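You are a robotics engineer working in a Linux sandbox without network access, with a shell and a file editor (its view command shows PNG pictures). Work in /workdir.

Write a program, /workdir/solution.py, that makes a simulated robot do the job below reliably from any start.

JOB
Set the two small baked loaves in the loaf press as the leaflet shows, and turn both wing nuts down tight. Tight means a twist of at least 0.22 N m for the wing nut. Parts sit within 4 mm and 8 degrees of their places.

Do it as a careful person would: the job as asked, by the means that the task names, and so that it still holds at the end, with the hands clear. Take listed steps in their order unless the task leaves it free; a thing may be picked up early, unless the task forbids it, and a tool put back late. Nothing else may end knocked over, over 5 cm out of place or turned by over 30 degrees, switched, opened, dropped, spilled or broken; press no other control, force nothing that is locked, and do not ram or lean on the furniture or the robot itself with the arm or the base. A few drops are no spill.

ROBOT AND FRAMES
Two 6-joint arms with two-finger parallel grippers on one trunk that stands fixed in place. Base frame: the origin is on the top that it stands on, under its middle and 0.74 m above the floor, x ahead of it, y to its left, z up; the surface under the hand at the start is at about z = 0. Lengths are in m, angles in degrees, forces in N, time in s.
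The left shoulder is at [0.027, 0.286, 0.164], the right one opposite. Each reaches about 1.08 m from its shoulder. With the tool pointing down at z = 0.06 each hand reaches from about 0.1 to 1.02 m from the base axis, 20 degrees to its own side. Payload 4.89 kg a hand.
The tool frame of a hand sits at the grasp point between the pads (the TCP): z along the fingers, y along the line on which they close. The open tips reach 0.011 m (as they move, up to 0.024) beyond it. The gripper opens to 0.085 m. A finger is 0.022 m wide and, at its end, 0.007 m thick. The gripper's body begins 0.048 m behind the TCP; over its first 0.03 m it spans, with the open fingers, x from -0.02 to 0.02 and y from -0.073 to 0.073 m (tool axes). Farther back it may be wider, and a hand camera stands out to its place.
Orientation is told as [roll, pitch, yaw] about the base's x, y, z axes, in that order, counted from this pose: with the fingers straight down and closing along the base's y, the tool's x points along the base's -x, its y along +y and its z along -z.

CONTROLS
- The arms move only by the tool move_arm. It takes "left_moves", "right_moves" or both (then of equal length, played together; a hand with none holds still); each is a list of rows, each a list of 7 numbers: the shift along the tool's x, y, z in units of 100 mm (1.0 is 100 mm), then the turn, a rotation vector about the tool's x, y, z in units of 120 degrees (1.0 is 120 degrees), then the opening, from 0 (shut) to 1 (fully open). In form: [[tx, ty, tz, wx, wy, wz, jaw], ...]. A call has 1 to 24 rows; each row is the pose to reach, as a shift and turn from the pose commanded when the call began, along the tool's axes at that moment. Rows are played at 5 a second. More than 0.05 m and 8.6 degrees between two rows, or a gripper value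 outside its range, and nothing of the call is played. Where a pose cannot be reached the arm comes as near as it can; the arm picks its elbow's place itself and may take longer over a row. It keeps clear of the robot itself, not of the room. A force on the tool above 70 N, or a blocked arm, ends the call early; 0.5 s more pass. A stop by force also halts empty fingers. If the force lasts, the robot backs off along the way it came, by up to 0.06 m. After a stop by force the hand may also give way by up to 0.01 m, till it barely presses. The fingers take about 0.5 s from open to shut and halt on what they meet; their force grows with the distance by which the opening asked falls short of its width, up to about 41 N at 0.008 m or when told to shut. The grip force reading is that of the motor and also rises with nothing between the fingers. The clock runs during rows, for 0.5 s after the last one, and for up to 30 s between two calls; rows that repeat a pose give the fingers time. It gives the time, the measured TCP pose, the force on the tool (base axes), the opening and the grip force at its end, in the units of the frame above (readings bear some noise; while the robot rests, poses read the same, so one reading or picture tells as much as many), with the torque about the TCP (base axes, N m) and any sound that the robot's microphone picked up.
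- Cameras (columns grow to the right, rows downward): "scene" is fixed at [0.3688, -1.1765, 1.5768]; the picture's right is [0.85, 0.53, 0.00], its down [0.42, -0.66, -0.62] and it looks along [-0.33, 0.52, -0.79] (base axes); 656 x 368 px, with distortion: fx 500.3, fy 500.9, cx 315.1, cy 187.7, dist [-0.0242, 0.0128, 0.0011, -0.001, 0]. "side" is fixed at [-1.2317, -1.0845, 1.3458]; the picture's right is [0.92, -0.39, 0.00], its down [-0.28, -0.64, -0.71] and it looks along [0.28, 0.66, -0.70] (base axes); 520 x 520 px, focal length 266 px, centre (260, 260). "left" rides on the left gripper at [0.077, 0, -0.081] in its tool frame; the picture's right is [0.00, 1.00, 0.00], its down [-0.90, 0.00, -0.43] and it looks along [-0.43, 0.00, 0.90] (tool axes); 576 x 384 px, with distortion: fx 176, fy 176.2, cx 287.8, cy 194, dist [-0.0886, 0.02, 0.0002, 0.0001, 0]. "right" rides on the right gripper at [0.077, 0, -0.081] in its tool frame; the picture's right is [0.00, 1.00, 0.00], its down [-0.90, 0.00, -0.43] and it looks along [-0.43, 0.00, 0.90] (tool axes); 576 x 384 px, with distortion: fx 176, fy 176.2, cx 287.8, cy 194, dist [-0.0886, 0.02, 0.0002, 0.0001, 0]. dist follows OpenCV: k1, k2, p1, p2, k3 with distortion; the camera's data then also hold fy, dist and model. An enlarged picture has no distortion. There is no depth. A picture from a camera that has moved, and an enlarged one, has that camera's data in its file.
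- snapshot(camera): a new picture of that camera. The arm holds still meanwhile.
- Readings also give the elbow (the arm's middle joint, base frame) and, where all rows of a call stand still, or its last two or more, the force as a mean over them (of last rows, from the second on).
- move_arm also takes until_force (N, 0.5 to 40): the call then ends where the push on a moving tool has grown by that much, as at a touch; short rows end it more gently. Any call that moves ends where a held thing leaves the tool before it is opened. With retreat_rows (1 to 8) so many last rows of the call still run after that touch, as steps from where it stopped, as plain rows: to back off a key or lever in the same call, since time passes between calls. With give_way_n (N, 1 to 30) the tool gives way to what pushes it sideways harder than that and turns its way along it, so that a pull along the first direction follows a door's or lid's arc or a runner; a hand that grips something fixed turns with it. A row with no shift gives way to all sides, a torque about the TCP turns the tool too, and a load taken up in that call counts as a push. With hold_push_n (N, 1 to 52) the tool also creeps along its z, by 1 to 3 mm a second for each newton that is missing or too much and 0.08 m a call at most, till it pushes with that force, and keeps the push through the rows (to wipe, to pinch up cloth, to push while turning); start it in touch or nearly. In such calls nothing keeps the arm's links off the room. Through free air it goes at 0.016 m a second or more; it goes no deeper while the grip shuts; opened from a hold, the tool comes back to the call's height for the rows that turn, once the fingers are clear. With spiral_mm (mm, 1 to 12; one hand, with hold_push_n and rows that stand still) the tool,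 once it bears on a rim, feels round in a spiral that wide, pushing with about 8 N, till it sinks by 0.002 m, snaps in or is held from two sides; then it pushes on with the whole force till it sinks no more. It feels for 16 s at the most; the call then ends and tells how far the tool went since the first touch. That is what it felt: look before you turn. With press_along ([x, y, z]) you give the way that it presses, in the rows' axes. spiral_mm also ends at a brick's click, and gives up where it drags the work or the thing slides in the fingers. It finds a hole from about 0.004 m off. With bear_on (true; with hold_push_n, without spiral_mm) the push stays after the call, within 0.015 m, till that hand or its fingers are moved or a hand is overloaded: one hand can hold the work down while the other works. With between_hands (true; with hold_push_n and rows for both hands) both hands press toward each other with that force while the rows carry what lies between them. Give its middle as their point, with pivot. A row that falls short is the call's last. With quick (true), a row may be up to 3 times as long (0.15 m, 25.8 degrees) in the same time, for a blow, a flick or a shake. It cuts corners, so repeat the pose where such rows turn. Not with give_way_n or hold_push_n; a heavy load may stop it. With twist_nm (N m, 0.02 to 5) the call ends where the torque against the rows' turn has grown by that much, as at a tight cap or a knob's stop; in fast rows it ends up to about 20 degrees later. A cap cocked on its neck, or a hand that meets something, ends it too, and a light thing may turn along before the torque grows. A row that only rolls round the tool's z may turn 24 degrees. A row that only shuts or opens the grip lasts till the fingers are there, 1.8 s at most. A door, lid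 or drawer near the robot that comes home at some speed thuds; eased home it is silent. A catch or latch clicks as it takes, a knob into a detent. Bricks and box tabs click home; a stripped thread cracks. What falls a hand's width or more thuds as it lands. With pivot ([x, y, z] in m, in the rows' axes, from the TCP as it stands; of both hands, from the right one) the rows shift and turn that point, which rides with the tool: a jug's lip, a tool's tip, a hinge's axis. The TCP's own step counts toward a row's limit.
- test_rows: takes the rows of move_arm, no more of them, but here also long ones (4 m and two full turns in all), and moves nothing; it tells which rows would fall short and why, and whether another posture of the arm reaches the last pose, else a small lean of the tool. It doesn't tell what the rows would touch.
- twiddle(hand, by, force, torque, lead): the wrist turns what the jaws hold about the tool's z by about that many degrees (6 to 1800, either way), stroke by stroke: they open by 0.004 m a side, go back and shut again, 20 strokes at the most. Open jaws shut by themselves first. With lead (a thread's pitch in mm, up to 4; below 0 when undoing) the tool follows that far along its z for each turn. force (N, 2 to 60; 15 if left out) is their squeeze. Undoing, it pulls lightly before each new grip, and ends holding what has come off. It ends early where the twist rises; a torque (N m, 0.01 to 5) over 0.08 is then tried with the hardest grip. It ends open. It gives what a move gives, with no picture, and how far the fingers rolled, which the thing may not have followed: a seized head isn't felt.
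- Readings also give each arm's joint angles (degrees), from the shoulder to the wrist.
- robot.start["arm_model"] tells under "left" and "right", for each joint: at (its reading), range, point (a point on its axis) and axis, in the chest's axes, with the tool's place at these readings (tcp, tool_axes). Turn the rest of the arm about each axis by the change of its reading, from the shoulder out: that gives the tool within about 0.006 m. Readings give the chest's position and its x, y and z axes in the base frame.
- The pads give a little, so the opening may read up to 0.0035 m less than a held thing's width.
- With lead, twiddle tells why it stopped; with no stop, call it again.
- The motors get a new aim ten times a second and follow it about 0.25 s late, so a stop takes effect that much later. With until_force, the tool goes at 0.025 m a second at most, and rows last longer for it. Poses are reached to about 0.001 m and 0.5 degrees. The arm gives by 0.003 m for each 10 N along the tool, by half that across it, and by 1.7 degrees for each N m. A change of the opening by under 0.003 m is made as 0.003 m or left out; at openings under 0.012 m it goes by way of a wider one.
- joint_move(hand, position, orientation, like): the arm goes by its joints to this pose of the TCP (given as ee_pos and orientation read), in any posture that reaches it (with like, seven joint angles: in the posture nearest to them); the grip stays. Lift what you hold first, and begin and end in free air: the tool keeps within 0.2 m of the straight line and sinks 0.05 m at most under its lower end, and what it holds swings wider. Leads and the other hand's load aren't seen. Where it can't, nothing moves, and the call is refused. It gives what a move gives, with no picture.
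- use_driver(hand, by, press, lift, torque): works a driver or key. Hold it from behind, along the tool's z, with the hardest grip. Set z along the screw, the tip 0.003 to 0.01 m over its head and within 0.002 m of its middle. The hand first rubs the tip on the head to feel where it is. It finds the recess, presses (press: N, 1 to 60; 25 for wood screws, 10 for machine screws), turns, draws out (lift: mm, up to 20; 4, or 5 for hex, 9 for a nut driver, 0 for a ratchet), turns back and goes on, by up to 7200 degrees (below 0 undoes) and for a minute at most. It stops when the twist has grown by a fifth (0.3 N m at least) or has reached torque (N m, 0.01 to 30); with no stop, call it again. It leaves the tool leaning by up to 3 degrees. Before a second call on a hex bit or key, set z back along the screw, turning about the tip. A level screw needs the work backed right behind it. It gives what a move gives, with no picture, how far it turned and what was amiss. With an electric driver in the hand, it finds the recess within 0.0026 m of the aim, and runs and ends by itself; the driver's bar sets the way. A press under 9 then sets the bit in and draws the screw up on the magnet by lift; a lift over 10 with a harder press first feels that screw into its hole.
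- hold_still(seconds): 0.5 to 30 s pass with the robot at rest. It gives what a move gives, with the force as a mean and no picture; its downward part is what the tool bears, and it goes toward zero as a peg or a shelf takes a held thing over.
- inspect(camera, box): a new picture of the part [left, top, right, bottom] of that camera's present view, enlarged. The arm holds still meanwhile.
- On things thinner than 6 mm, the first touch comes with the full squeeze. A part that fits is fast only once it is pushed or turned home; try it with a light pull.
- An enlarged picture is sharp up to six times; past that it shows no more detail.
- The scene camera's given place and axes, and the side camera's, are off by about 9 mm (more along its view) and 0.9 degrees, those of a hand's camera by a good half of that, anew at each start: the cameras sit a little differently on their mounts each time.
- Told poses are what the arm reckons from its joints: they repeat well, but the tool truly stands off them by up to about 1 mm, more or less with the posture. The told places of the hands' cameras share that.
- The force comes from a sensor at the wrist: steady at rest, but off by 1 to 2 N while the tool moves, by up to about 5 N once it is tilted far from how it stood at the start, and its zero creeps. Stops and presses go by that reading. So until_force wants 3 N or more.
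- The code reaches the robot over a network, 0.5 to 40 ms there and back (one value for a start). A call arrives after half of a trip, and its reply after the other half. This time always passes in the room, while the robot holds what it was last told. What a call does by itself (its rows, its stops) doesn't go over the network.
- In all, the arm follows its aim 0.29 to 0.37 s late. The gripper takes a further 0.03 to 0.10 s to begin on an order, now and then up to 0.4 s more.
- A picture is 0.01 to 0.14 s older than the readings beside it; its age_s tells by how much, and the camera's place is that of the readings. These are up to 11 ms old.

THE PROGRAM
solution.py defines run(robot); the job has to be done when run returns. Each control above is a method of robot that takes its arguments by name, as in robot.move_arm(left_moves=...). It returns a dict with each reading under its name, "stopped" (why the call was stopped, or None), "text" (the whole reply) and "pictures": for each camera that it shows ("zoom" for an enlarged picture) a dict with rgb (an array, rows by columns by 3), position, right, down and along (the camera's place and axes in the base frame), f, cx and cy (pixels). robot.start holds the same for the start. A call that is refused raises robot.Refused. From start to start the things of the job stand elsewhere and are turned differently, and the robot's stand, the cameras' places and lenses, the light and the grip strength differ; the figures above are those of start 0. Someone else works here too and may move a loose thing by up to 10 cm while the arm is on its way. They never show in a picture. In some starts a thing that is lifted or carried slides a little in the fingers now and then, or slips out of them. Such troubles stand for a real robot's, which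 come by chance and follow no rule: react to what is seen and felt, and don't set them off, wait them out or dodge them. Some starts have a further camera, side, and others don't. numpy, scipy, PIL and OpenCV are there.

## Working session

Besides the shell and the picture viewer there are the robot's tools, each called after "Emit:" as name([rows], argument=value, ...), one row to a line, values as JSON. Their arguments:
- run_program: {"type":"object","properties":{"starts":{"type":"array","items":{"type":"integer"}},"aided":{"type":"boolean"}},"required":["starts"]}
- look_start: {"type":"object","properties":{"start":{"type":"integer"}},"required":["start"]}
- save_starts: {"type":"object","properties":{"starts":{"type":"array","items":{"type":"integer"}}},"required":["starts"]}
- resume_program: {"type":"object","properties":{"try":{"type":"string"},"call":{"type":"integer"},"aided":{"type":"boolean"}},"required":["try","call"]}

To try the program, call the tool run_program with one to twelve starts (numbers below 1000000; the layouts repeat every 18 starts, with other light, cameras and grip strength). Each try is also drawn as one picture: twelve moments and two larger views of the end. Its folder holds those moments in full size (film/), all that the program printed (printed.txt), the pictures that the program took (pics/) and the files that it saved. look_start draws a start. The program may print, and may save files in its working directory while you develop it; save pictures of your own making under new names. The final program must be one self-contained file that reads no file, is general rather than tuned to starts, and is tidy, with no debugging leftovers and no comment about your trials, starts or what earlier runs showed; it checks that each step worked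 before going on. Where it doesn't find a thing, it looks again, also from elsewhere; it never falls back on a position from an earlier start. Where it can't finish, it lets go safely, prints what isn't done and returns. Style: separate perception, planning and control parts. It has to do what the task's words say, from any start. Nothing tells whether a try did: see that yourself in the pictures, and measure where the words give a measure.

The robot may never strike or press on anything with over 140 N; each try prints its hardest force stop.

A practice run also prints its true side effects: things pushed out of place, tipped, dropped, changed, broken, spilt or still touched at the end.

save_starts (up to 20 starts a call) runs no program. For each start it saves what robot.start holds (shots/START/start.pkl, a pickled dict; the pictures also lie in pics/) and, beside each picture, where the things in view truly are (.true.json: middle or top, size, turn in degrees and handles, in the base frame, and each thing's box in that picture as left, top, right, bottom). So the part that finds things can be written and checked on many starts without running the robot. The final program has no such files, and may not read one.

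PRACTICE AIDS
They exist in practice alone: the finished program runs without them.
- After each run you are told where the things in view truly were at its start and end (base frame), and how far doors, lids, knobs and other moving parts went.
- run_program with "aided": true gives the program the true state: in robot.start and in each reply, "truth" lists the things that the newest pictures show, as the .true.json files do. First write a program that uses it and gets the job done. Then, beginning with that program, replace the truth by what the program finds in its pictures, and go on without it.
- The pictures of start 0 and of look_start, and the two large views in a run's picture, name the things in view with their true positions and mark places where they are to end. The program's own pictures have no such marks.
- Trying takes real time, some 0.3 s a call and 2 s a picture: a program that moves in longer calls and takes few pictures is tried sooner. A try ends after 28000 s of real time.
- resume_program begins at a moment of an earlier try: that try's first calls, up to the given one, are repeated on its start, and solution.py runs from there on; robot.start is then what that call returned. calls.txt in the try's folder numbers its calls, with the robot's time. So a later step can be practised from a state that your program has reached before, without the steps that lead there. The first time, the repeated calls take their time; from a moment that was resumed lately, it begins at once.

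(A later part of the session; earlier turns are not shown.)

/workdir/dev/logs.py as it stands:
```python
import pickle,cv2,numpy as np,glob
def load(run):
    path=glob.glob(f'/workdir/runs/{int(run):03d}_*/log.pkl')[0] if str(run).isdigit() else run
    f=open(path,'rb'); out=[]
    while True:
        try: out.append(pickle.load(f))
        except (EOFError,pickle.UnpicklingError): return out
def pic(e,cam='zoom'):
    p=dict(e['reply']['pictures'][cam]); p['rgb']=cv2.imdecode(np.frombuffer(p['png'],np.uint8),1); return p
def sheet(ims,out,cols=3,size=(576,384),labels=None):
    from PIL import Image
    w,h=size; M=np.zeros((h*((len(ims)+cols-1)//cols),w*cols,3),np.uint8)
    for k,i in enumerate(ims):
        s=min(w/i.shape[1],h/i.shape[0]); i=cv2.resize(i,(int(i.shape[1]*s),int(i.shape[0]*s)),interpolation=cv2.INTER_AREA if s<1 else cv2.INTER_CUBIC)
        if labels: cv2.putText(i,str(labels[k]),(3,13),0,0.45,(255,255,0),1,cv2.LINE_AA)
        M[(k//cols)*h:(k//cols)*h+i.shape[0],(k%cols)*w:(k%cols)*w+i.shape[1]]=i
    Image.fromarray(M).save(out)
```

Emit:
run_program(starts=[54,56,57,62,63,66,68,69,70,71,58,59], aided=true)

```text
start 54: the program ran to its end; ended at 309 s after 254 calls; force stops 0; side effects: none; picture: runs/027_start54/film.png
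truly, at the start (base frame, m): press base middle [0.202, 0.012, 0.078], turned -99.0 degrees; press bar middle [0.397, 0.045, 0.019], turned -90.0 degrees; press mould middle [0.463, 0.392, 0.038], turned -85.0 degrees; small baked loaf middle [0.38, -0.195, 0.032], turned -87.0 degrees; pressing plate middle [0.461, -0.141, 0.027], turned -105.0 degrees; wooden spacer middle [0.215, 0.211, 0.027], turned 89.0 degrees; black washer middle [0.47, 0.185, 0.022], turned -90.0 degrees; press mould middle [0.401, 0.278, 0.039], turned 160.0 degrees; small baked loaf middle [0.272, -0.256, 0.032], turned 41.0 degrees; pressing plate middle [0.441, -0.301, 0.025], turned -53.0 degrees; wooden spacer middle [0.237, 0.354, 0.027], turned 123.0 degrees; black washer middle [0.47, 0.13, 0.022], turned -90.0 degrees; wing nut middle [0.47, 0.065, 0.023], turned -90.0 degrees; wing nut middle [0.439, 0.044, 0.02], turned -88.0 degrees; loaf press leaflet middle [0.626, 0.037, 0.133], turned -90.0 degrees; green board middle [0.365, 0.045, 0.013], turned -90.0 degrees
truly, at the end (base frame, m): press base middle [0.25, 0.015, 0.08], turned -90.0 degrees; press bar middle [0.397, 0.045, 0.019], turned -90.0 degrees; press mould middle [0.25, -0.037, 0.057], turned 90.0 degrees; small baked loaf middle [0.25, 0.068, 0.054], turned -89.0 degrees; pressing plate middle [0.461, -0.141, 0.027], turned -105.0 degrees; wooden spacer middle [0.215, 0.211, 0.027], turned 89.0 degrees; black washer middle [0.47, 0.185, 0.022], turned -90.0 degrees; press mould middle [0.25, 0.067, 0.057], turned 91.0 degrees; small baked loaf middle [0.249, -0.036, 0.054], turned -91.0 degrees; pressing plate middle [0.441, -0.301, 0.025], turned -53.0 degrees; wooden spacer middle [0.237, 0.354, 0.027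], turned 123.0 degrees; black washer middle [0.47, 0.13, 0.022], turned -90.0 degrees; wing nut middle [0.47, 0.065, 0.023], turned -90.0 degrees; wing nut middle [0.439, 0.044, 0.02], turned -88.0 degrees
The loaves are in the press, and both wing nuts are tight.

start 56: the program ran to its end; ended at 324 s after 262 calls; force stops 0; side effects: none; picture: runs/027_start56/film.png
truly, at the start (base frame, m): press base middle [0.245, 0.095, 0.08], turned -90.0 degrees; press bar middle [0.347, 0.095, 0.019], turned -90.0 degrees; press mould middle [0.415, 0.34, 0.039], turned -92.0 degrees; small baked loaf middle [0.33, -0.268, 0.027], turned 136.0 degrees; pressing plate middle [0.423, -0.06, 0.027], turned -90.0 degrees; wooden spacer middle [0.256, 0.296, 0.027], turned -90.0 degrees; black washer middle [0.42, 0.235, 0.022], turned -90.0 degrees; press mould middle [0.32, 0.34, 0.039], turned -88.0 degrees; small baked loaf middle [0.131, -0.025, 0.02], turned 85.0 degrees; pressing plate middle [0.457, -0.204, 0.027], turned 70.0 degrees; wooden spacer middle [0.161, 0.299, 0.027], turned -81.0 degrees; black washer middle [0.42, 0.18, 0.022], turned -90.0 degrees; wing nut middle [0.346, -0.089, 0.021], turned 97.0 degrees; wing nut middle [0.418, 0.08, 0.021], turned -35.0 degrees; loaf press leaflet middle [0.575, 0.095, 0.133], turned -90.0 degrees; green board middle [0.315, 0.095, 0.013], turned -90.0 degrees
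truly, at the end (base frame, m): press base middle [0.245, 0.096, 0.08], turned -90.0 degrees; press bar middle [0.347, 0.095, 0.019], turned -90.0 degrees; press mould middle [0.245, 0.044, 0.057], turned 90.0 degrees; small baked loaf middle [0.245, 0.043, 0.054], turned 90.0 degrees; pressing plate middle [0.423, -0.06, 0.027], turned -90.0 degrees; wooden spacer middle [0.256, 0.296, 0.027], turned -90.0 degrees; black washer middle [0.42, 0.235, 0.022], turned -90.0 degrees; press mould middle [0.245, 0.147, 0.057], turned 90.0 degrees; small baked loaf middle [0.247, 0.148, 0.054], turned -89.0 degrees; pressing plate middle [0.457, -0.204, 0.027], turned 70.0 degrees; wooden spacer middle [0.161, 0.299, 0.027], turned -81.0 degrees; black washer middle [0.42, 0.18, 0.022], turned -90.0 degrees; wing nut middle [0.346, -0.091, 0.02], turned 97.0 degrees; wing nut middle [0.416, 0.082, 0.02], turned -36.0 degrees
The loaves are in the press, and both wing nuts are tight.

start 57: the program ran to its end; ended at 317 s after 253 calls; force stops 0; side effects: pr loaf1 is still touched; picture: runs/027_start57/film.png
truly, at the start (base frame, m): press base middle [0.192, 0.018, 0.077], turned -80.0 degrees; press bar middle [0.397, 0.045, 0.019], turned -90.0 degrees; press mould middle [0.477, 0.372, 0.039], turned -2.0 degrees; small baked loaf middle [0.38, -0.195, 0.032], turned -87.0 degrees; pressing plate middle [0.473, -0.11, 0.027], turned -90.0 degrees; wooden spacer middle [0.192, 0.235, 0.015], turned -66.0 degrees; black washer middle [0.47, 0.185, 0.022], turned -90.0 degrees; press mould middle [0.425, 0.281, 0.039], turned 15.0 degrees; small baked loaf middle [0.198, -0.184, 0.029], turned -158.0 degrees; pressing plate middle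 [0.453, -0.309, 0.024], turned -117.0 degrees; wooden spacer middle [0.18, 0.354, 0.015], turned -85.0 degrees; black washer middle [0.47, 0.13, 0.022], turned -90.0 degrees; wing nut middle [0.449, 0.063, 0.021], turned 104.0 degrees; wing nut middle [0.493, -0.038, 0.021], turned 137.0 degrees; loaf press leaflet middle [0.625, 0.045, 0.133], turned -90.0 degrees; green board middle [0.365, 0.045, 0.013], turned -90.0 degrees
truly, at the end (base frame, m): press base middle [0.249, 0.036, 0.08], turned -90.0 degrees; press bar middle [0.397, 0.045, 0.019], turned -90.0 degrees; press mould middle [0.248, 0.087, 0.057], turned -90.0 degrees; small baked loaf middle [0.247, 0.086, 0.054], turned 90.0 degrees; pressing plate middle [0.473, -0.11, 0.027], turned -90.0 degrees; wooden spacer middle [0.192, 0.235, 0.015], turned -66.0 degrees; black washer middle [0.47, 0.185, 0.022], turned -90.0 degrees; press mould middle [0.25, -0.016, 0.057], turned -90.0 degrees; small baked loaf middle [0.198, -0.184, 0.23], turned -159.0 degrees; pressing plate middle [0.453, -0.309, 0.024], turned -117.0 degrees; wooden spacer middle [0.18, 0.354, 0.015], turned -85.0 degrees; black washer middle [0.47, 0.13, 0.022], turned -90.0 degrees; wing nut middle [0.448, 0.065, 0.02], turned 104.0 degrees; wing nut middle [0.491, -0.036, 0.02], turned 137.0 degrees; green board middle [0.365, 0.045, 0.013], turned -90.0 degrees
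Setback: the right hand finds no free way.
Setback: there is no room to put a loaf down.
Setback: there is no room to put a loaf down.
Setback: the right hand finds no free way.
Setback: there is no room to put a loaf down.
Setback: there is no room to put a loaf down.
Setback: the right hand finds no free way.
Not done, because the right hand finds no free way: the loaves.
While clearing the hands: there is no room to put a loaf down.
While clearing the hands: the right hand finds no free way.

start 62: the program ran to its end; ended at 391 s after 345 calls; force stops 0; side effects: none; picture: runs/027_start62/film.png
truly, at the start (base frame, m): press base middle [0.187, -0.057, 0.077], turned -113.0 degrees; press bar middle [0.397, -0.055, 0.019], turned -90.0 degrees; press mould middle [0.483, 0.228, 0.039], turned 90.0 degrees; small baked loaf middle [0.38, -0.295, 0.032], turned -87.0 degrees; pressing plate middle [0.473, -0.21, 0.027], turned -90.0 degrees; wooden spacer middle [0.178, 0.294, 0.015], turned 53.0 degrees; black washer middle [0.47, 0.085, 0.022], turned -90.0 degrees; press mould middle [0.37, 0.19, 0.039], turned -88.0 degrees; small baked loaf middle [0.25, -0.368, 0.032], turned 66.0 degrees; pressing plate middle [0.497, -0.363, 0.027], turned 52.0 degrees; wooden spacer middle [0.242, 0.209, 0.027], turned 123.0 degrees; black washer middle [0.47, 0.03, 0.022], turned -90.0 degrees; wing nut middle [0.47, -0.035, 0.023], turned -90.0 degrees; wing nut middle [0.473, -0.093, 0.021], turned 82.0 degrees; loaf press leaflet middle [0.625, -0.055, 0.133], turned -90.0 degrees; green board middle [0.365, -0.055, 0.013], turned -90.0 degrees
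truly, at the end (base frame, m): press base middle [0.249, -0.058, 0.08], turned -90.0 degrees; press bar middle [0.397, -0.055, 0.019], turned -90.0 degrees; press mould middle [0.25, -0.11, 0.057], turned 90.0 degrees; small baked loaf middle [0.249, -0.007, 0.054], turned -88.0 degrees; pressing plate middle [0.473, -0.21, 0.027], turned -90.0 degrees; wooden spacer middle [0.178, 0.294, 0.015], turned 53.0 degrees; black washer middle [0.47, 0.085, 0.022], turned -90.0 degrees; press mould middle [0.248, -0.006, 0.057], turned -90.0 degrees; small baked loaf middle [0.25, -0.108, 0.054], turned -86.0 degrees; pressing plate middle [0.497, -0.363, 0.027], turned 52.0 degrees; wooden spacer middle [0.242, 0.209, 0.027], turned 123.0 degrees; black washer middle [0.47, 0.03, 0.022], turned -90.0 degrees; wing nut middle [0.47, -0.035, 0.023], turned -90.0 degrees; wing nut middle [0.473, -0.091, 0.02], turned 83.0 degrees
Setback: a mould is not where it was.
Setback: no hand can take a mould where it lies.
Setback: no hand can take a mould where it lies.
The loaves are in the press, and both wing nuts are tight.

start 63: the program ran to its end; ended at 344 s after 297 calls; force stops 0; side effects: none; picture: runs/027_start63/film.png
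truly, at the start (base frame, m): press base middle [0.295, 0.045, 0.08], turned -90.0 degrees; press bar middle [0.397, 0.045, 0.019], turned -90.0 degrees; press mould middle [0.466, 0.357, 0.039], turned 66.0 degrees; small baked loaf middle [0.399, -0.228, 0.032], turned 80.0 degrees; pressing plate middle [0.47, -0.093, 0.027], turned 84.0 degrees; wooden spacer middle [0.218, 0.373, 0.027], turned 93.0 degrees; black washer middle [0.47, 0.185, 0.022], turned -90.0 degrees; press mould middle [0.339, 0.34, 0.039], turned -143.0 degrees; small baked loaf middle [0.18, -0.071, 0.02], turned 83.0 degrees; pressing plate middle [0.526, -0.253, 0.025], turned 13.0 degrees; wooden spacer middle [0.168, 0.274, 0.015], turned -102.0 degrees; black washer middle [0.47, 0.13, 0.022], turned -90.0 degrees; wing nut middle [0.47, 0.065, 0.023], turned -90.0 degrees; wing nut middle [0.464, 0.009, 0.021], turned 85.0 degrees; loaf press leaflet middle [0.629, 0.036, 0.133], turned -90.0 degrees; green board middle [0.365, 0.045, 0.013], turned -90.0 degrees
truly, at the end (base frame, m): press base middle [0.295, 0.045, 0.08], turned -90.0 degrees; press bar middle [0.397, 0.045, 0.019], turned -90.0 degrees; press mould middle [0.476, 0.222, 0.047], turned 15.0 degrees; small baked loaf middle [0.399, -0.228, 0.032], turned 80.0 degrees; pressing plate middle [0.47, -0.093, 0.027], turned 84.0 degrees; wooden spacer middle [0.218, 0.373, 0.027], turned 93.0 degrees; black washer middle [0.48, 0.151, 0.014], turned -33.0 degrees; press mould middle [0.295, 0.097, 0.057], turned 90.0 degrees; small baked loaf middle [0.18, -0.071, 0.02], turned 83.0 degrees; pressing plate middle [0.527, -0.253, 0.025], turned 13.0 degrees; wooden spacer middle [0.168, 0.274, 0.015], turned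 -102.0 degrees; black washer middle [0.469, 0.129, 0.022], turned -90.0 degrees; wing nut middle [0.47, 0.065, 0.023], turned -90.0 degrees; wing nut middle [0.464, 0.011, 0.02], turned 85.0 degrees
Setback: a mould is not between the fingers.
Setback: a mould is not where it was.
Setback: a mould is not where it was.
Setback: the fingers met something on the way to a mould.
Setback: a mould is not where it was.
Setback: no hand can take a mould where it lies.
Setback: no hand can take a mould where it lies.
Not done, because no hand can take a mould where it lies: the moulds, the loaves.

start 66: the program ran to its end; ended at 377 s after 337 calls; force stops 0; side effects: none; picture: runs/027_start66/film.png
truly, at the start (base frame, m): press base middle [0.192, -0.024, 0.078], turned 75.0 degrees; press bar middle [0.397, 0.045, 0.019], turned -90.0 degrees; press mould middle [0.494, 0.353, 0.039], turned -128.0 degrees; small baked loaf middle [0.416, -0.207, 0.032], turned -179.0 degrees; pressing plate middle [0.473, -0.11, 0.027], turned -90.0 degrees; wooden spacer middle [0.225, 0.335, 0.027], turned -25.0 degrees; black washer middle [0.47, 0.185, 0.022], turned -90.0 degrees; press mould middle [0.362, 0.272, 0.039], turned -55.0 degrees; small baked loaf middle [0.291, -0.282, 0.032], turned -67.0 degrees; pressing plate middle [0.531, -0.259, 0.024], turned -177.0 degrees; wooden spacer middle [0.249, 0.188, 0.027], turned 133.0 degrees; black washer middle [0.47, 0.13, 0.022], turned -90.0 degrees; wing nut middle [0.489, 0.083, 0.021], turned 8.0 degrees; wing nut middle [0.492, 0.025, 0.021], turned 49.0 degrees; loaf press leaflet middle [0.625, 0.045, 0.133], turned -90.0 degrees; green board middle [0.365, 0.045, 0.013], turned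 -90.0 degrees
truly, at the end (base frame, m): press base middle [0.271, -0.024, 0.08], turned 82.0 degrees; press bar middle [0.397, 0.045, 0.019], turned -90.0 degrees; press mould middle [0.279, 0.027, 0.057], turned 82.0 degrees; small baked loaf middle [0.28, 0.027, 0.054], turned 83.0 degrees; pressing plate middle [0.473, -0.11, 0.027], turned -90.0 degrees; wooden spacer middle [0.225, 0.335, 0.027], turned -25.0 degrees; black washer middle [0.47, 0.185, 0.022], turned -90.0 degrees; press mould middle [0.265, -0.075, 0.057], turned -97.0 degrees; small baked loaf middle [0.267, -0.076, 0.054], turned -96.0 degrees; pressing plate middle [0.531, -0.259, 0.024], turned -177.0 degrees; wooden spacer middle [0.249, 0.188, 0.027], turned 133.0 degrees; black washer middle [0.47, 0.13, 0.022], turned -90.0 degrees; wing nut middle [0.487, 0.082, 0.02], turned 8.0 degrees; wing nut middle [0.49, 0.023, 0.02], turned 49.0 degrees
Setback: a base is not between the fingers.
Setback: a mould does not go into its place.
The loaves are in the press, and both wing nuts are tight.

start 68: the program ran to its end; ended at 272 s after 241 calls; force stops 0; side effects: none; picture: runs/027_start68/film.png
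truly, at the start (base frame, m): press base middle [0.191, -0.112, 0.08], turned -96.0 degrees; press bar middle [0.347, -0.005, 0.019], turned -90.0 degrees; press mould middle [0.415, 0.313, 0.039], turned 125.0 degrees; small baked loaf middle [0.33, -0.245, 0.032], turned -87.0 degrees; pressing plate middle [0.423, -0.16, 0.027], turned -90.0 degrees; wooden spacer middle [0.193, 0.181, 0.027], turned 111.0 degrees; black washer middle [0.42, 0.135, 0.022], turned -90.0 degrees; press mould middle [0.317, 0.274, 0.039], turned 93.0 degrees; small baked loaf middle [0.237, -0.339, 0.032], turned -20.0 degrees; pressing plate middle [0.403, -0.368, 0.023], turned -56.0 degrees; wooden spacer middle [0.239, 0.313, 0.027], turned 8.0 degrees; black washer middle [0.42, 0.08, 0.022], turned -90.0 degrees; wing nut middle [0.276, 0.106, 0.021], turned -112.0 degrees; wing nut middle [0.302, -0.163, 0.021], turned -100.0 degrees; loaf press leaflet middle [0.58, -0.031, 0.133], turned -90.0 degrees; green board middle [0.315, -0.005, 0.013], turned -90.0 degrees
truly, at the end (base frame, m): press base middle [0.191, -0.112, 0.08], turned -96.0 degrees; press bar middle [0.347, -0.005, 0.019], turned -90.0 degrees; press mould middle [0.198, -0.061, 0.057], turned 84.0 degrees; small baked loaf middle [0.198, -0.063, 0.054], turned -94.0 degrees; pressing plate middle [0.423, -0.16, 0.027], turned -90.0 degrees; wooden spacer middle [0.193, 0.181, 0.027], turned 111.0 degrees; black washer middle [0.42, 0.135, 0.022], turned -90.0 degrees; press mould middle [0.186, -0.164, 0.057], turned 84.0 degrees; small baked loaf middle [0.186, -0.165, 0.054], turned -98.0 degrees; pressing plate middle [0.403, -0.368, 0.023], turned -56.0 degrees; wooden spacer middle [0.239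, 0.313, 0.027], turned 8.0 degrees; black washer middle [0.42, 0.08, 0.022], turned -90.0 degrees; wing nut middle [0.275, 0.103, 0.02], turned -112.0 degrees; wing nut middle [0.301, -0.166, 0.02], turned -100.0 degrees
The loaves are in the press, and both wing nuts are tight.

start 69: the program ran to its end; ended at 366 s after 330 calls; force stops 0; side effects: none; picture: runs/027_start69/film.png
truly, at the start (base frame, m): press base middle [0.181, 0.026, 0.076], turned -70.0 degrees; press bar middle [0.397, 0.045, 0.019], turned -90.0 degrees; press mould middle [0.403, 0.4, 0.036], turned 173.0 degrees; small baked loaf middle [0.385, -0.275, 0.032], turned 71.0 degrees; pressing plate middle [0.396, -0.151, 0.027], turned -8.0 degrees; wooden spacer middle [0.184, 0.364, 0.015], turned -94.0 degrees; black washer middle [0.47, 0.185, 0.022], turned -90.0 degrees; press mould middle [0.436, 0.28, 0.039], turned -150.0 degrees; small baked loaf middle [0.193, -0.227, 0.029], turned 32.0 degrees; pressing plate middle [0.555, -0.279, 0.015], turned 81.0 degrees; wooden spacer middle [0.28, 0.252, 0.027], turned -142.0 degrees; black washer middle [0.47, 0.13, 0.022], turned -90.0 degrees; wing nut middle [0.327, 0.02, 0.021], turned -178.0 degrees; wing nut middle [0.348, 0.128, 0.021], turned 86.0 degrees; loaf press leaflet middle [0.626, 0.065, 0.133], turned -90.0 degrees; green board middle [0.365, 0.045, 0.013], turned -90.0 degrees
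truly, at the end (base frame, m): press base middle [0.25, 0.026, 0.08], turned -90.0 degrees; press bar middle [0.397, 0.045, 0.019], turned -90.0 degrees; press mould middle [0.403, 0.4, 0.036], turned 173.0 degrees; small baked loaf middle [0.385, -0.275, 0.032], turned 71.0 degrees; pressing plate middle [0.396, -0.151, 0.027], turned -8.0 degrees; wooden spacer middle [0.184, 0.364, 0.015], turned -94.0 degrees; black washer middle [0.47, 0.185, 0.022], turned -90.0 degrees; press mould middle [0.436, 0.28, 0.039], turned -150.0 degrees; small baked loaf middle [0.193, -0.227, 0.029], turned 32.0 degrees; pressing plate middle [0.555, -0.279, 0.015], turned 81.0 degrees; wooden spacer middle [0.28, 0.252, 0.027], turned -142.0 degrees; black washer middle [0.47, 0.13, 0.022], turned -90.0 degrees; wing nut middle [0.325, 0.02, 0.02], turned -178.0 degrees; wing nut middle [0.347, 0.125, 0.02], turned 86.0 degrees
Setback: a mould is not where it was.
Setback: a mould is not where it was.
Setback: a mould is not where it was.
Setback: a mould is not where it was.
Setback: a mould is not where it was.
Setback: a mould is not where it was.
Setback: a mould is not where it was.
Setback: a mould is not where it was.
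Not done, because a mould is not where it was: the moulds, the loaves.

start 70: the program ran to its end; ended at 309 s after 262 calls; force stops 0; side effects: none; picture: runs/027_start70/film.png
truly, at the start (base frame, m): press base middle [0.225, 0.046, 0.08], turned -114.0 degrees; press bar middle [0.397, 0.045, 0.019], turned -90.0 degrees; press mould middle [0.487, 0.347, 0.039], turned -88.0 degrees; small baked loaf middle [0.38, -0.195, 0.032], turned -87.0 degrees; pressing plate middle [0.473, -0.11, 0.027], turned -90.0 degrees; wooden spacer middle [0.221, 0.275, 0.027], turned 51.0 degrees; black washer middle [0.47, 0.185, 0.022], turned -90.0 degrees; press mould middle [0.361, 0.359, 0.039], turned -165.0 degrees; small baked loaf middle [0.223, -0.234, 0.032], turned -55.0 degrees; pressing plate middle [0.545, -0.296, 0.021], turned 45.0 degrees; wooden spacer middle [0.194, 0.366, 0.015], turned 21.0 degrees; black washer middle [0.47, 0.13, 0.022], turned -90.0 degrees; wing nut middle [0.479, 0.078, 0.021], turned 83.0 degrees; wing nut middle [0.47, -0.011, 0.023], turned -90.0 degrees; loaf press leaflet middle [0.625, 0.045, 0.133], turned -90.0 degrees; green board middle [0.365, 0.045, 0.013], turned -90.0 degrees
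truly, at the end (base frame, m): press base middle [0.27, 0.046, 0.08], turned -98.0 degrees; press bar middle [0.397, 0.045, 0.019], turned -90.0 degrees; press mould middle [0.263, -0.005, 0.057], turned 82.0 degrees; small baked loaf middle [0.262, -0.005, 0.054], turned -98.0 degrees; pressing plate middle [0.473, -0.11, 0.027], turned -90.0 degrees; wooden spacer middle [0.221, 0.275, 0.027], turned 52.0 degrees; black washer middle [0.47, 0.185, 0.022], turned -90.0 degrees; press mould middle [0.277, 0.098, 0.057], turned 83.0 degrees; small baked loaf middle [0.276, 0.1, 0.054], turned 83.0 degrees; pressing plate middle [0.545, -0.296, 0.021], turned 46.0 degrees; wooden spacer middle [0.194, 0.366, 0.015], turned 21.0 degrees; black washer middle [0.47, 0.13, 0.022], turned -90.0 degrees; wing nut middle [0.478, 0.075, 0.02], turned 83.0 degrees; wing nut middle [0.47, -0.011, 0.023], turned -90.0 degrees
The loaves are in the press, and both wing nuts are tight.

start 71: the program ran to its end; ended at 282 s after 230 calls; force stops 0; side effects: none; picture: runs/027_start71/film.png
truly, at the start (base frame, m): press base middle [0.269, -0.06, 0.08], turned -96.0 degrees; press bar middle [0.391, 0.035, 0.019], turned -89.0 degrees; press mould middle [0.486, 0.364, 0.039], turned 171.0 degrees; small baked loaf middle [0.378, -0.206, 0.032], turned -86.0 degrees; pressing plate middle [0.465, -0.103, 0.027], turned -58.0 degrees; wooden spacer middle [0.27, 0.204, 0.027], turned -115.0 degrees; black washer middle [0.462, 0.176, 0.022], turned -89.0 degrees; press mould middle [0.36, 0.279, 0.039], turned -87.0 degrees; small baked loaf middle [0.299, -0.285, 0.032], turned -71.0 degrees; pressing plate middle [0.427, -0.3, 0.027],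 turned -21.0 degrees; wooden spacer middle [0.29, 0.371, 0.027], turned 70.0 degrees; black washer middle [0.463, 0.121, 0.022], turned -89.0 degrees; wing nut middle [0.352, 0.2, 0.021], turned -173.0 degrees; wing nut middle [0.458, 0.07, 0.021], turned -123.0 degrees; loaf press leaflet middle [0.629, 0.024, 0.133], turned -90.0 degrees; green board middle [0.359, 0.034, 0.013], turned -89.0 degrees
truly, at the end (base frame, m): press base middle [0.269, -0.059, 0.08], turned -96.0 degrees; press bar middle [0.391, 0.035, 0.019], turned -89.0 degrees; press mould middle [0.274, -0.007, 0.057], turned 83.0 degrees; small baked loaf middle [0.272, -0.009, 0.054], turned 83.0 degrees; pressing plate middle [0.465, -0.103, 0.027], turned -58.0 degrees; wooden spacer middle [0.27, 0.204, 0.027], turned -115.0 degrees; black washer middle [0.462, 0.176, 0.022], turned -89.0 degrees; press mould middle [0.263, -0.11, 0.057], turned -96.0 degrees; small baked loaf middle [0.264, -0.109, 0.054], turned 82.0 degrees; pressing plate middle [0.427, -0.3, 0.027], turned -21.0 degrees; wooden spacer middle [0.29, 0.371, 0.027], turned 70.0 degrees; black washer middle [0.463, 0.121, 0.022], turned -89.0 degrees; wing nut middle [0.35, 0.199, 0.02], turned -173.0 degrees; wing nut middle [0.456, 0.068, 0.02], turned -123.0 degrees
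The loaves are in the press, and both wing nuts are tight.

start 58: the program ran to its end; ended at 301 s after 249 calls; force stops 0; side effects: none; picture: runs/027_start58/film.png
truly, at the start (base frame, m): press base middle [0.252, -0.033, 0.08], turned -101.0 degrees; press bar middle [0.397, -0.005, 0.019], turned -90.0 degrees; press mould middle [0.503, 0.307, 0.039], turned 170.0 degrees; small baked loaf middle [0.498, -0.287, 0.032], turned -166.0 degrees; pressing plate middle [0.47, -0.085, 0.027], turned 71.0 degrees; wooden spacer middle [0.25, 0.31, 0.027], turned 110.0 degrees; black washer middle [0.47, 0.135, 0.022], turned -90.0 degrees; press mould middle [0.365, 0.267, 0.039], turned 86.0 degrees; small baked loaf middle [0.213, -0.288, 0.032], turned -72.0 degrees; pressing plate middle [0.4, -0.35, 0.026], turned 73.0 degrees; wooden spacer middle [0.192, 0.304, 0.02], turned 141.0 degrees; black washer middle [0.47, 0.08, 0.022], turned -90.0 degrees; wing nut middle [0.321, 0.161, 0.02], turned 43.0 degrees; wing nut middle [0.36, -0.041, 0.02], turned 90.0 degrees; loaf press leaflet middle [0.625, -0.005, 0.133], turned -90.0 degrees; green board middle [0.365, -0.005, 0.013], turned -90.0 degrees
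truly, at the end (base frame, m): press base middle [0.251, -0.036, 0.08], turned -101.0 degrees; press bar middle [0.397, -0.005, 0.019], turned -90.0 degrees; press mould middle [0.262, 0.014, 0.057], turned 79.0 degrees; small baked loaf middle [0.24, -0.086, 0.054], turned 80.0 degrees; pressing plate middle [0.47, -0.085, 0.027], turned 71.0 degrees; wooden spacer middle [0.25, 0.31, 0.027], turned 110.0 degrees; black washer middle [0.47, 0.135, 0.022], turned -90.0 degrees; press mould middle [0.241, -0.088, 0.057], turned -100.0 degrees; small baked loaf middle [0.264, 0.016, 0.054], turned -101.0 degrees; pressing plate middle [0.4, -0.351, 0.026], turned 73.0 degrees; wooden spacer middle [0.192, 0.304, 0.02], turned 141.0 degrees; black washer middle [0.47, 0.08, 0.022], turned -90.0 degrees; wing nut middle [0.321, 0.161, 0.02], turned 43.0 degrees; wing nut middle [0.36, -0.041, 0.02], turned 90.0 degrees
The loaves are in the press, and both wing nuts are tight.

start 59: the program ran to its end; ended at 331 s after 272 calls; force stops 0; side effects: none; picture: runs/027_start59/film.png
truly, at the start (base frame, m): press base middle [0.237, 0.091, 0.08], turned -90.0 degrees; press bar middle [0.338, 0.092, 0.019], turned -90.0 degrees; press mould middle [0.478, 0.376, 0.035], turned -82.0 degrees; small baked loaf middle [0.316, -0.206, 0.032], turned 128.0 degrees; pressing plate middle [0.415, -0.063, 0.027], turned -90.0 degrees; wooden spacer middle [0.176, 0.465, 0.015], turned 7.0 degrees; black washer middle [0.411, 0.232, 0.022], turned -90.0 degrees; press mould middle [0.307, 0.409, 0.039], turned 47.0 degrees; small baked loaf middle [0.197, -0.159, 0.032], turned 127.0 degrees; pressing plate middle [0.47, -0.21, 0.025],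 turned 147.0 degrees; wooden spacer middle [0.134, 0.308, 0.015], turned 10.0 degrees; black washer middle [0.411, 0.177, 0.022], turned -90.0 degrees; wing nut middle [0.411, 0.112, 0.023], turned -90.0 degrees; wing nut middle [0.329, -0.084, 0.021], turned -65.0 degrees; loaf press leaflet middle [0.575, 0.095, 0.133], turned -90.0 degrees; green board middle [0.307, 0.091, 0.013], turned -90.0 degrees
truly, at the end (base frame, m): press base middle [0.237, 0.089, 0.08], turned -90.0 degrees; press bar middle [0.338, 0.092, 0.019], turned -90.0 degrees; press mould middle [0.238, 0.037, 0.057], turned 90.0 degrees; small baked loaf middle [0.24, 0.038, 0.054], turned 90.0 degrees; pressing plate middle [0.415, -0.063, 0.027], turned -90.0 degrees; wooden spacer middle [0.176, 0.465, 0.015], turned 7.0 degrees; black washer middle [0.411, 0.232, 0.022], turned -90.0 degrees; press mould middle [0.237, 0.141, 0.057], turned -90.0 degrees; small baked loaf middle [0.237, 0.142, 0.054], turned 88.0 degrees; pressing plate middle [0.47, -0.21, 0.025], turned 147.0 degrees; wooden spacer middle [0.134, 0.308, 0.015], turned 10.0 degrees; black washer middle [0.411, 0.177, 0.022], turned -90.0 degrees; wing nut middle [0.411, 0.112, 0.023], turned -90.0 degrees; wing nut middle [0.328, -0.082, 0.02], turned -65.0 degrees
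Setback: no hand can take a mould where it lies.
Setback: no hand can take a mould where it lies.
Setback: no hand can take a mould where it lies.
The loaves are in the press, and both wing nuts are tight.
```

```bash
cd /workdir; awk '/PICK loaf/{f=1} f' runs/027_start54/notes.txt | head -48 | cut -c1-170; echo; grep -h "_measure_hold loaf" runs/027_*/notes.txt | cut -c12-150; grep -c "left the tool" runs/027_*/notes.txt
```

```text
  223 #178 PICK loaf right [ 272.4 -256.7   30.9] cost 0.0+0.6+1.0 tilt 30/30 
  229 #182   fit refit loaf 0.77 seen1.00 d [ 0.4 -0.2 -0.1 -0.  -0.  -0.1] err[ 0.8 -0.8 -1.3] yaw-0.4 tilt0.1/0
  234 #184   feel False left [ 0.   0.6 -0.2] dF [-0.1 -0.1  0.1]
  235 #186   fit refit loaf 0.83 seen1.00 d [ 0.4  0.2  0.   0.1  0.1 -0. ] err[ 1.2 -0.7 -1.2] yaw-0.4 tilt0.2/0
  235 #186   fit refit loaf 0.78 seen1.00 d [-0.2 -0.1 -0.1  0.   0.   0. ] err[ 1.  -0.7 -1.3] yaw-0.4 tilt0.3/0
  237 #188     call 3 ask 74.0 gap 74.4 N 1.6 F [-0.9  0.6  0.3]  
  237 #189   likeness 0.99
  239 #190     call 3 ask 74.0 gap 74.4 N 0.9 F [-1.1  0.7 -1.3]  
  239 #191   likeness 0.99
  239 #191   held gap 74.4 N 0.9 F [-1.1  0.7 -1.3]
  244 #193     call 22 ask 74.0 gap 74.4 N 1.2 F [ 0.2 -0.4 -1.6]  
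  249 #194     call 23 ask 74.0 gap 74.4 N 1.5 F [ 1.7 -1.1 -1.7]  
  250 #196   likeness 0.99
  250 #200   fit measure_base base 0.67 seen0.57 d [ 0.3 -0.4  0.6  0.1  0.1  0.1] err[ 0.6 -0.4  1.1] yaw0.3 tilt0.1/0
  250 #201   fit _measure_hold loaf 0.73 seen0.76 d [-0.4 -0.2 -1.1  0.5 -2.6 -0.1] err[-1.1 -1.  -3.1] yaw0.1 tilt2.8/0
  250 #201   in hand d [-0.9  0.2  0.7  0.4  2.6  0.4]
  250 #201   fit measure_host mould 0.82 seen0.35 d [ 0.7 -0.7  0.   0.   0.  -0. ] err[ 1.  -0.9  1. ] yaw0.6 tilt0.3/0
  252 #202     call 3 ask 74.0 gap 74.4 N 1.0 F [ 1.4 -1.2 -1.8]  
  253 #204   likeness 0.99
  253 #205   fit _measure_hold loaf 0.77 seen0.76 d [ 0.3  0.3 -0.4 -1.4 -1.3  0.5] err[-1.1 -0.2 -3.4] yaw0.1 tilt2.1/3
  253 #205   in hand d [ 0.1 -0.3  0.5 -1.   1.3 -1. ]
  253 #205   fit measure_host mould 0.76 seen0.51 d [ 0.1 -0.1  0.   0.   0.   0. ] err[ 1.2 -0.9  1. ] yaw0.6 tilt0.3/0
  255 #206     call 2 ask 74.0 gap 74.4 N 1.8 F [ 1.1 -1.4 -1.8]  
  255 #207   likeness 1.00
  259 #208     call 17 ask 74.0 gap 74.4 N 1.0 F [ 1.1 -1.1 -1.5]  
  259 #208   feel False left [0.7 0.5 0.4] dF [0.  0.3 0.3]
  259 #209   likeness 1.00
  263 #213   fit finds_seated loaf 0.60 seen1.00 d [ 0.   0.7  0.2 -0.5 -2.6 -0.4] err[ 1.3 -1.1  0.2] yaw1.2 tilt2.9/0
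  263 #213   likeness 0.98
  263 #214 PICK loaf right [ 380.9 -195.5   30.9] cost 0.0+0.9+1.1 tilt 36/35 
  274 #219   fit refit loaf 0.78 seen1.00 d [-0.   0.1 -0.1 -0.   0.   0.7] err[ 0.9 -0.3 -1.2] yaw-0.1 tilt0.1/0
  278 #221   feel False left [ 0.2 -0.1 -0.1] dF [0.  0.1 0.5]
  279 #223   fit refit loaf 0.82 seen1.00 d [ 0.3  0.2 -0.  -0.   0.   0.2] err[ 1.2 -0.1 -1.2] yaw0.1 tilt0.1/0
  279 #223   fit refit loaf 0.79 seen1.00 d [-0.1 -0.1 -0.1 -0.   0.  -0.1] err[ 1.  -0.2 -1.3] yaw0.0 tilt0.1/0
  282 #225     call 3 ask 74.0 gap 72.3 N 2.7 F [-1.   0.3  1.1]  
  282 #226   likeness 0.70
  283 #227     call 4 ask 74.0 gap 72.0 N 2.4 F [-1.   0.6 -1.2]  
  283 #228   likeness 0.68
  283 #228   held gap 72.0 N 2.4 F [-1.   0.6 -1.2]
  287 #230     call 15 ask 74.0 gap 72.0 N 2.6 F [-0.9  0.5 -1. ]  
  288 #232   likeness 0.61
  288 #236   fit measure_base base 0.79 seen0.39 d [ 1.2  0.2  0.1 -0.1 -0.2  0.1] err[ 1.6 -0.   1.2] yaw0.4 tilt0.1/0
  288 #237   fit _measure_hold loaf 0.73 seen0.72 d [ 0.2  0.4  0.  -1.6 -0.9 -0. ] err[ 1.4  0.3 -1.4] yaw-0.4 tilt2.3/0
  288 #237   in hand d [-0.1  0.4 -0.1  1.3 -0.8  0.9]
  288 #237   fit measure_host mould 0.00 seen0.00 d [0. 0. 0. 0. 0. 0.] err[1.  0.7 0.8] yaw-0.4 tilt0.8/0
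  290 #238     call 3 ask 74.0 gap 72.0 N 2.1 F [-1.2  0.4 -0.8]  
  291 #240   likeness 0.74
  291 #241   fit _measure_hold loaf 0.75 seen0.72 d [-0.5 -0.3  0.4  1.8  0.8  0.4] err[ 0.8  0.1 -0.9] yaw0.0 tilt1.4/1

  fit _measure_hold loaf 0.73 seen0.76 d [-0.4 -0.2 -1.1  0.5 -2.6 -0.1] err[-1.1 -1.  -3.1] yaw0.1 tilt2.8/0
  fit _measure_hold loaf 0.77 seen0.76 d [ 0.3  0.3 -0.4 -1.4 -1.3  0.5] err[-1.1 -0.2 -3.4] yaw0.1 tilt2.1/3
  fit _measure_hold loaf 0.73 seen0.72 d [ 0.2  0.4  0.  -1.6 -0.9 -0. ] err[ 1.4  0.3 -1.4] yaw-0.4 tilt2.3/0
  fit _measure_hold loaf 0.75 seen0.72 d [-0.5 -0.3  0.4  1.8  0.8  0.4] err[ 0.8  0.1 -0.9] yaw0.0 tilt1.4/1
  fit _measure_hold loaf 0.75 seen0.72 d [-0.   0.   0.6 -0.   1.1  0.1] err[-0.1 -0.3 -1.5] yaw-0.1 tilt0.7/1
  fit _measure_hold loaf 0.79 seen0.72 d [-0.  -0.   0.2  0.   0.  -0.1] err[ 1.   0.  -0.9] yaw-0.1 tilt0.4/1
  fit _measure_hold loaf 0.44 seen0.78 d [-0.2 -0.1  0.9  0.4 -0.4 -0.1] err[ 0.4 -0.5  0.9] yaw0.2 tilt0.8/1
  fit _measure_hold loaf 0.56 seen0.78 d [ 0.1  0.1 -0.1  0.5 -0.3  0.1] err[  7.1   0.4 -16.3] yaw-0.8 tilt0.5/1
  fit _measure_hold loaf 0.79 seen0.72 d [-0.3  0.3  0.2 -1.   0.9  0. ] err[ 0.5  0.4 -1.6] yaw0.2 tilt1.3/1
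  fit _measure_hold loaf 0.64 seen0.78 d [-3.6  0.1  2.6  0.3  5.6  0.2] err[-1.1  0.4  1.5] yaw0.3 tilt5.5/2
  fit _measure_hold loaf 0.67 seen0.77 d [-0.1  0.6 -1.7 -1.4 -1.8  1.1] err[-1.4  1.1 -2.8] yaw-0.1 tilt2.5/0
  fit _measure_hold loaf 0.67 seen0.76 d [-3.8 -0.4 -1.5 -0.2  6.3  0.6] err[-4.3 -1.4 -5.1] yaw-0.6 tilt5.6/18
  fit _measure_hold loaf 0.64 seen0.79 d [ 1.9 -0.6  1.6  4.6 -4.  -3.7] err[-0.9 -2.4 -0.6] yaw-3.6 tilt6.2/2
  fit _measure_hold loaf 0.68 seen0.74 d [-3.6  0.5 -1.1  1.3  6.9 -0.5] err[-6.6  0.6 -8. ] yaw-0.3 tilt6.1/20
  fit _measure_hold loaf 0.49 seen0.69 d [ 4.1 -0.7 -5.  -0.1 -4.8  0.6] err[-0.7 -0.5  2.3] yaw1.3 tilt5.3/8
  fit _measure_hold loaf 0.81 seen0.67 d [ 0.  -0.  -0.   0.3 -0.1  0.2] err[-0.3  0.1 -1.7] yaw0.6 tilt0.4/8
  fit _measure_hold loaf 0.78 seen0.71 d [ 1.  -0.2 -0.7  0.8  0.1  0.1] err[ 0.6 -0.6 -1.4] yaw0.1 tilt0.7/0
  fit _measure_hold loaf 0.69 seen0.78 d [-2.2  0.1  1.  -0.4  4.1  0. ] err[ 0.1 -0.5 -0.9] yaw0.4 tilt4.3/1
  fit _measure_hold loaf 0.63 seen0.72 d [ 0.2 -0.2 -0.6 -0.7 -1.3 -1. ] err[ 0.5 -0.5 -0.3] yaw-0.9 tilt1.6/1
  fit _measure_hold loaf 0.76 seen0.72 d [-0.2 -0.1  0.1 -0.   0.2 -0. ] err[-0.8 -0.5 -1.1] yaw0.2 tilt0.7/7
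  fit _measure_hold loaf 0.62 seen0.78 d [ 1.4 -0.   1.   4.4 -2.5 -2.7] err[ 1.5 -1.4  1.6] yaw-2.8 tilt5.6/2
  fit _measure_hold loaf 0.72 seen0.76 d [-3.8 -0.  -1.7 -0.1  5.4  0.2] err[-5.   0.1 -6.7] yaw-0.0 tilt5.0/24
  fit _measure_hold loaf 0.61 seen0.79 d [-1.4 -0.5  1.3 -1.8  3.  -2.3] err[ 0.4 -0.3  0.4] yaw-2.0 tilt3.0/1
  fit _measure_hold loaf 0.80 seen0.74 d [ 1.8 -0.1 -0.5  0.9 -3.6  0.8] err[ 3.5  0.4 -4.8] yaw-0.6 tilt4.1/14
  fit _measure_hold loaf 0.64 seen0.78 d [-2.6 -0.   0.9  0.3  4.7 -0.8] err[-0.2  0.  -0.7] yaw-0.3 tilt4.4/2
  fit _measure_hold loaf 0.74 seen0.76 d [ 1.4 -0.  -0.3  0.2 -3.   0.2] err[ 1.9 -0.4 -4.4] yaw0.6 tilt2.8/12
  fit _measure_hold loaf 0.58 seen0.78 d [-1.7  0.3  1.  -4.1  5.2 -2.5] err[-0.2  1.9 -0.8] yaw-2.8 tilt6.3/1
  fit _measure_hold loaf 0.80 seen0.74 d [ 3.2 -0.3 -0.8  0.3 -6.8  1.1] err[ 3.7  0.3 -5.2] yaw0.3 tilt6.8/15
  fit _measure_hold loaf 0.61 seen0.79 d [-1.8 -0.2  1.2 -2.   3.3 -2.2] err[-0.3  0.9  0.7] yaw-1.8 tilt3.9/1
  fit _measure_hold loaf 0.75 seen0.75 d [ 2.1 -0.3 -0.4 -0.3 -4.7  0.1] err[ 2.1 -0.7 -3.7] yaw0.5 tilt4.2/13
  fit _measure_hold loaf 0.67 seen0.78 d [-2.4  0.2  0.8  0.4  5.8 -0.3] err[-0.1 -0.  -1.1] yaw-0.7 tilt6.0/4
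  fit _measure_hold loaf 0.76 seen0.76 d [ 0.9 -0.2 -0.4  0.9 -1.8  0.7] err[ 1.6  0.4 -2.6] yaw-0.7 tilt1.9/14
  fit _measure_hold loaf 0.73 seen0.72 d [ 0.2 -0.1  0.9 -0.   0.6  0.1] err[-0.1 -0.4 -1.4] yaw0.3 tilt0.2/1
  fit _measure_hold loaf 0.66 seen0.79 d [-2.1  0.3  1.8  1.3  3.   0.6] err[-1.2 -0.6  0.4] yaw0.9 tilt3.0/1
  fit _measure_hold loaf 0.68 seen0.72 d [-0.9  0.4 -1.6 -1.3  1.8  0.2] err[ 0.2  0.2 -0.7] yaw1.1 tilt2.1/5
  fit _measure_hold loaf 0.74 seen0.71 d [ 0.3 -0.2  0.7 -0.1 -0.7 -0.3] err[-0.3  0.4 -1.8] yaw0.4 tilt1.0/2
  fit _measure_hold loaf 0.57 seen0.80 d [ 2.3 -0.7  1.5  4.7 -3.8 -3.3] err[ 0.8 -2.7 -0.5] yaw-3.9 tilt6.5/1
  fit _measure_hold loaf 0.68 seen0.74 d [-3.7  0.4 -1.   0.7  6.7 -0.1] err[-5.  -0.  -7.2] yaw-0.8 tilt6.3/22
  fit _measure_hold loaf 0.60 seen0.79 d [ 1.9 -0.4  1.7 -2.  -1.   2. ] err[1.8 0.2 1. ] yaw1.6 tilt2.6/1
  fit _measure_hold loaf 0.68 seen0.75 d [-1.8  0.2 -0.4  0.5  3.3  0.2] err[-4.9  0.6 -6.8] yaw-0.3 tilt2.9/19
runs/027_start54/notes.txt:0
runs/027_start56/notes.txt:0
runs/027_start57/notes.txt:0
runs/027_start58/notes.txt:0
runs/027_start59/notes.txt:0
runs/027_start62/notes.txt:0
runs/027_start63/notes.txt:0
runs/027_start66/notes.txt:0
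runs/027_start68/notes.txt:0
runs/027_start69/notes.txt:0
runs/027_start70/notes.txt:0
runs/027_start71/notes.txt:0
```

```bash
cd /workdir && grep -l "tilt5.0/24" runs/027_*/notes.txt; f=$(grep -l "tilt5.0/24" runs/027_*/notes.txt); awk '/PICK loaf/{f=1} f' $f | grep -v "refit\|likeness" | head -52 | cut -c1-150
```

```text
runs/027_start62/notes.txt
  298 #253 PICK loaf right [ 249.5 -369.1   31.2] cost 0.0+0.6+1.1 tilt 30/30 
  307 #259   feel False left [-0.4 -0.6  0.5] dF [0.1 0.8 0.4]
  311 #263     call 3 ask 74.0 gap 74.5 N 1.3 F [-1.5  1.3  1.7]  
  312 #265     call 4 ask 74.0 gap 74.5 N 1.5 F [-1.   1.4 -0.3]  
  312 #266   held gap 74.5 N 1.5 F [-1.   1.4 -0.3]
  317 #268     call 20 ask 74.0 gap 74.5 N 1.8 F [-0.3 -1.2 -0.9]  
  322 #269     call 21 ask 74.0 gap 74.5 N 1.4 F [ 0.3 -1.  -1.5]  
  323 #275   fit measure_base base 0.77 seen0.49 d [ 0.4 -1.9  0.4  0.1 -0.1 -0.1] err[0.4 0.3 1.3] yaw0.2 tilt0.1/0
  323 #276   fit _measure_hold loaf 0.62 seen0.78 d [ 1.4 -0.   1.   4.4 -2.5 -2.7] err[ 1.5 -1.4  1.6] yaw-2.8 tilt5.6/2
  323 #276   in hand d [ 2.5 -0.5  7.3  0.3 22.8  0. ]
  323 #276   fit measure_host mould 0.00 seen0.00 d [-1.4  0.  -0.   0.  -0.  -0.1] err[-1.  -1.3  1.2] yaw-0.2 tilt0.8/0
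  325 #277     call 4 ask 74.0 gap 74.5 N 1.3 F [-0.2 -0.5 -0.9]  
  326 #280   fit _measure_hold loaf 0.72 seen0.76 d [-3.8 -0.  -1.7 -0.1  5.4  0.2] err[-5.   0.1 -6.7] yaw-0.0 tilt5.0/24
  326 #280   in hand d [ -4.2  -0.2  -1.5  -0.2 -12.9  -0.1]
  326 #280   fit measure_host mould 0.67 seen0.50 d [ 1.4  1.3  0.1 -0.  -0.  -0. ] err[ 1.8 -0.   1.3] yaw-0.1 tilt0.8/0
  327 #281     call 3 ask 74.0 gap 74.5 N 1.4 F [ 1.1 -1.2 -2. ]  
  332 #283     call 20 ask 74.0 gap 74.5 N 1.1 F [ 0.2 -0.6 -1.5] row's line, as far along as the tool got 
  332 #283   feel True left [0.4 0.2 8.7] dF [-0.9  0.6  0.5]
  333 #285     call 2 ask 74.0 gap 74.2 N 0.9 F [ 0.8  0.6 -0.9]  
  334 #287     call 7 ask 74.0 gap 74.2 N 1.5 F [ 0.  -0.1 -1.2] row's line, as far along as the tool got 
  334 #287   feel True left [ 0.9  0.3 10.8] dF [-0.8 -0.7 -0.3]
  335 #289     call 2 ask 74.0 gap 74.5 N 1.6 F [ 0.7 -1.5 -1.1]  
  337 #291     call 8 ask 74.0 gap 74.5 N 1.5 F [ 0.9 -0.5 -1.4] row's line, as far along as the tool got 
  337 #291   feel True left [ 0.5  0.6 10.4] dF [ 0.2  1.  -0.3]
  338 #293     call 2 ask 74.0 gap 74.5 N 1.5 F [ 1.3 -1.5 -1.5]  
  339 #295     call 8 ask 74.0 gap 74.5 N 1.7 F [ 0.8 -1.5 -1.8] row's line, as far along as the tool got 
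  339 #295   feel True left [0.2 0.2 7.8] dF [-0.5  0.  -0.3]
  340 #297     call 2 ask 74.0 gap 74.5 N 1.7 F [ 0.5 -1.9 -1.8]  
  343 #299     call 7 ask 74.0 gap 74.5 N 1.6 F [-0.5 -1.5 -0.5]  
  343 #299   feel False left [0.4 0.2 0.4] dF [-1.   0.4  1.3]
  347 #304   fit finds_seated loaf 0.43 seen0.50 d [ 0.2  3.4  0.5  0.3 -0.3  1.4] err[0.9 5.3 0.8] yaw-2.7 tilt1.2/0
  347 #305 PICK loaf right [ 380.5 -295.7   31.4] cost 0.0+0.6+1.2 tilt 30/30 
  361 #312   feel False left [-0.   0.2  0.3] dF [-0.1  0.   0.9]
  364 #316     call 3 ask 74.0 gap 74.9 N 1.9 F [-1.  -0.4  2.5]  
  366 #318     call 3 ask 74.0 gap 74.9 N 1.0 F [-1.3  0.8 -1. ]  
  366 #319   held gap 74.9 N 1.0 F [-1.3  0.8 -1. ]
  369 #321     call 15 ask 74.0 gap 74.9 N 0.9 F [-0.5  1.1 -0.5]  
  370 #327   fit measure_base base 0.74 seen0.43 d [ 0.3 -4.2 -0.3  0.  -0.  -0.1] err[0.6 0.  1. ] yaw0.1 tilt0.1/0
  370 #328   fit _measure_hold loaf 0.61 seen0.79 d [-1.4 -0.5  1.3 -1.8  3.  -2.3] err[ 0.4 -0.3  0.4] yaw-2.0 tilt3.0/1
  370 #328   in hand d [ 0.9  0.   4.6  1.3 12.6  1.7]
  370 #328   fit measure_host mould 0.88 seen0.15 d [ 0.6 -0.6 -0.   0.   0.  -0.2] err[2.2 0.9 0.8] yaw-0.2 tilt0.8/0
  372 #329     call 3 ask 74.0 gap 74.5 N 1.4 F [-0.9 -0.3  0.4]  
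  373 #332   fit _measure_hold loaf 0.80 seen0.74 d [ 1.8 -0.1 -0.5  0.9 -3.6  0.8] err[ 3.5  0.4 -4.8] yaw-0.6 tilt4.1/14
  373 #332   in hand d [-1.9 -0.1 -0.  -0.5 -3.5 -1.1]
  373 #332   fit measure_host mould 0.52 seen0.54 d [-0.8 -0.4  0.   0.   0.2  0.6] err[1.4 0.5 0.8] yaw0.4 tilt0.7/0
  374 #333     call 2 ask 74.0 gap 74.5 N 1.1 F [-1.3  0.2  0.4]  
  379 #335     call 19 ask 74.0 gap 74.9 N 1.2 F [-0.3  0.2  0.1]  
  379 #335   feel False left [-0.4 -0.1  0.2] dF [ 1.   0.  -0.3]
  383 #340   fit finds_seated loaf 0.60 seen0.64 d [-0.3  0.5 -0.2 -0.3  0.1  1.7] err[ 0.2  0.1 -0.3] yaw0.0 tilt0.5/0
  383 #340 >>> The loaves are in the press, and both wing nuts are tight.
  391 #346 END real 526
```

```bash
cd /workdir && python3 dev/pics.py 027_start62 264 266 276 280 304 328 332 340 336
```

```text
Traceback (most recent call last):
AttributeError: '_idat' object has no attribute 'fileno'

During handling of the above exception, another exception occurred:

Traceback (most recent call last):
  File "/workdir/dev/pics.py", line 25, in <module>
    sheet(ims,'/tmp/s.png',cols=3 if len(ims)>4 else 2,size=(528,352) if len(ims)>4 else (720,480),labels=lab)
    ~~~~~^^^^^^^^^^^^^^^^^^^^^^^^^^^^^^^^^^^^^^^^^^^^^^^^^^^^^^^^^^^^^^^^^^^^^^^^^^^^^^^^^^^^^^^^^^^^^^^^^^^^^
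  File "/workdir/dev/logs.py", line 17, in sheet
    Image.fromarray(M).save(out)
    ~~~~~~~~~~~~~~~~~~~~~~~^^^^^
ValueError: cannot write empty image
```

View /tmp/s.png

```bash
cd /workdir && python3 dev/pics.py 027_start62 263 265 275 279 303 327 331 339 335
```

```text
(no output)
```

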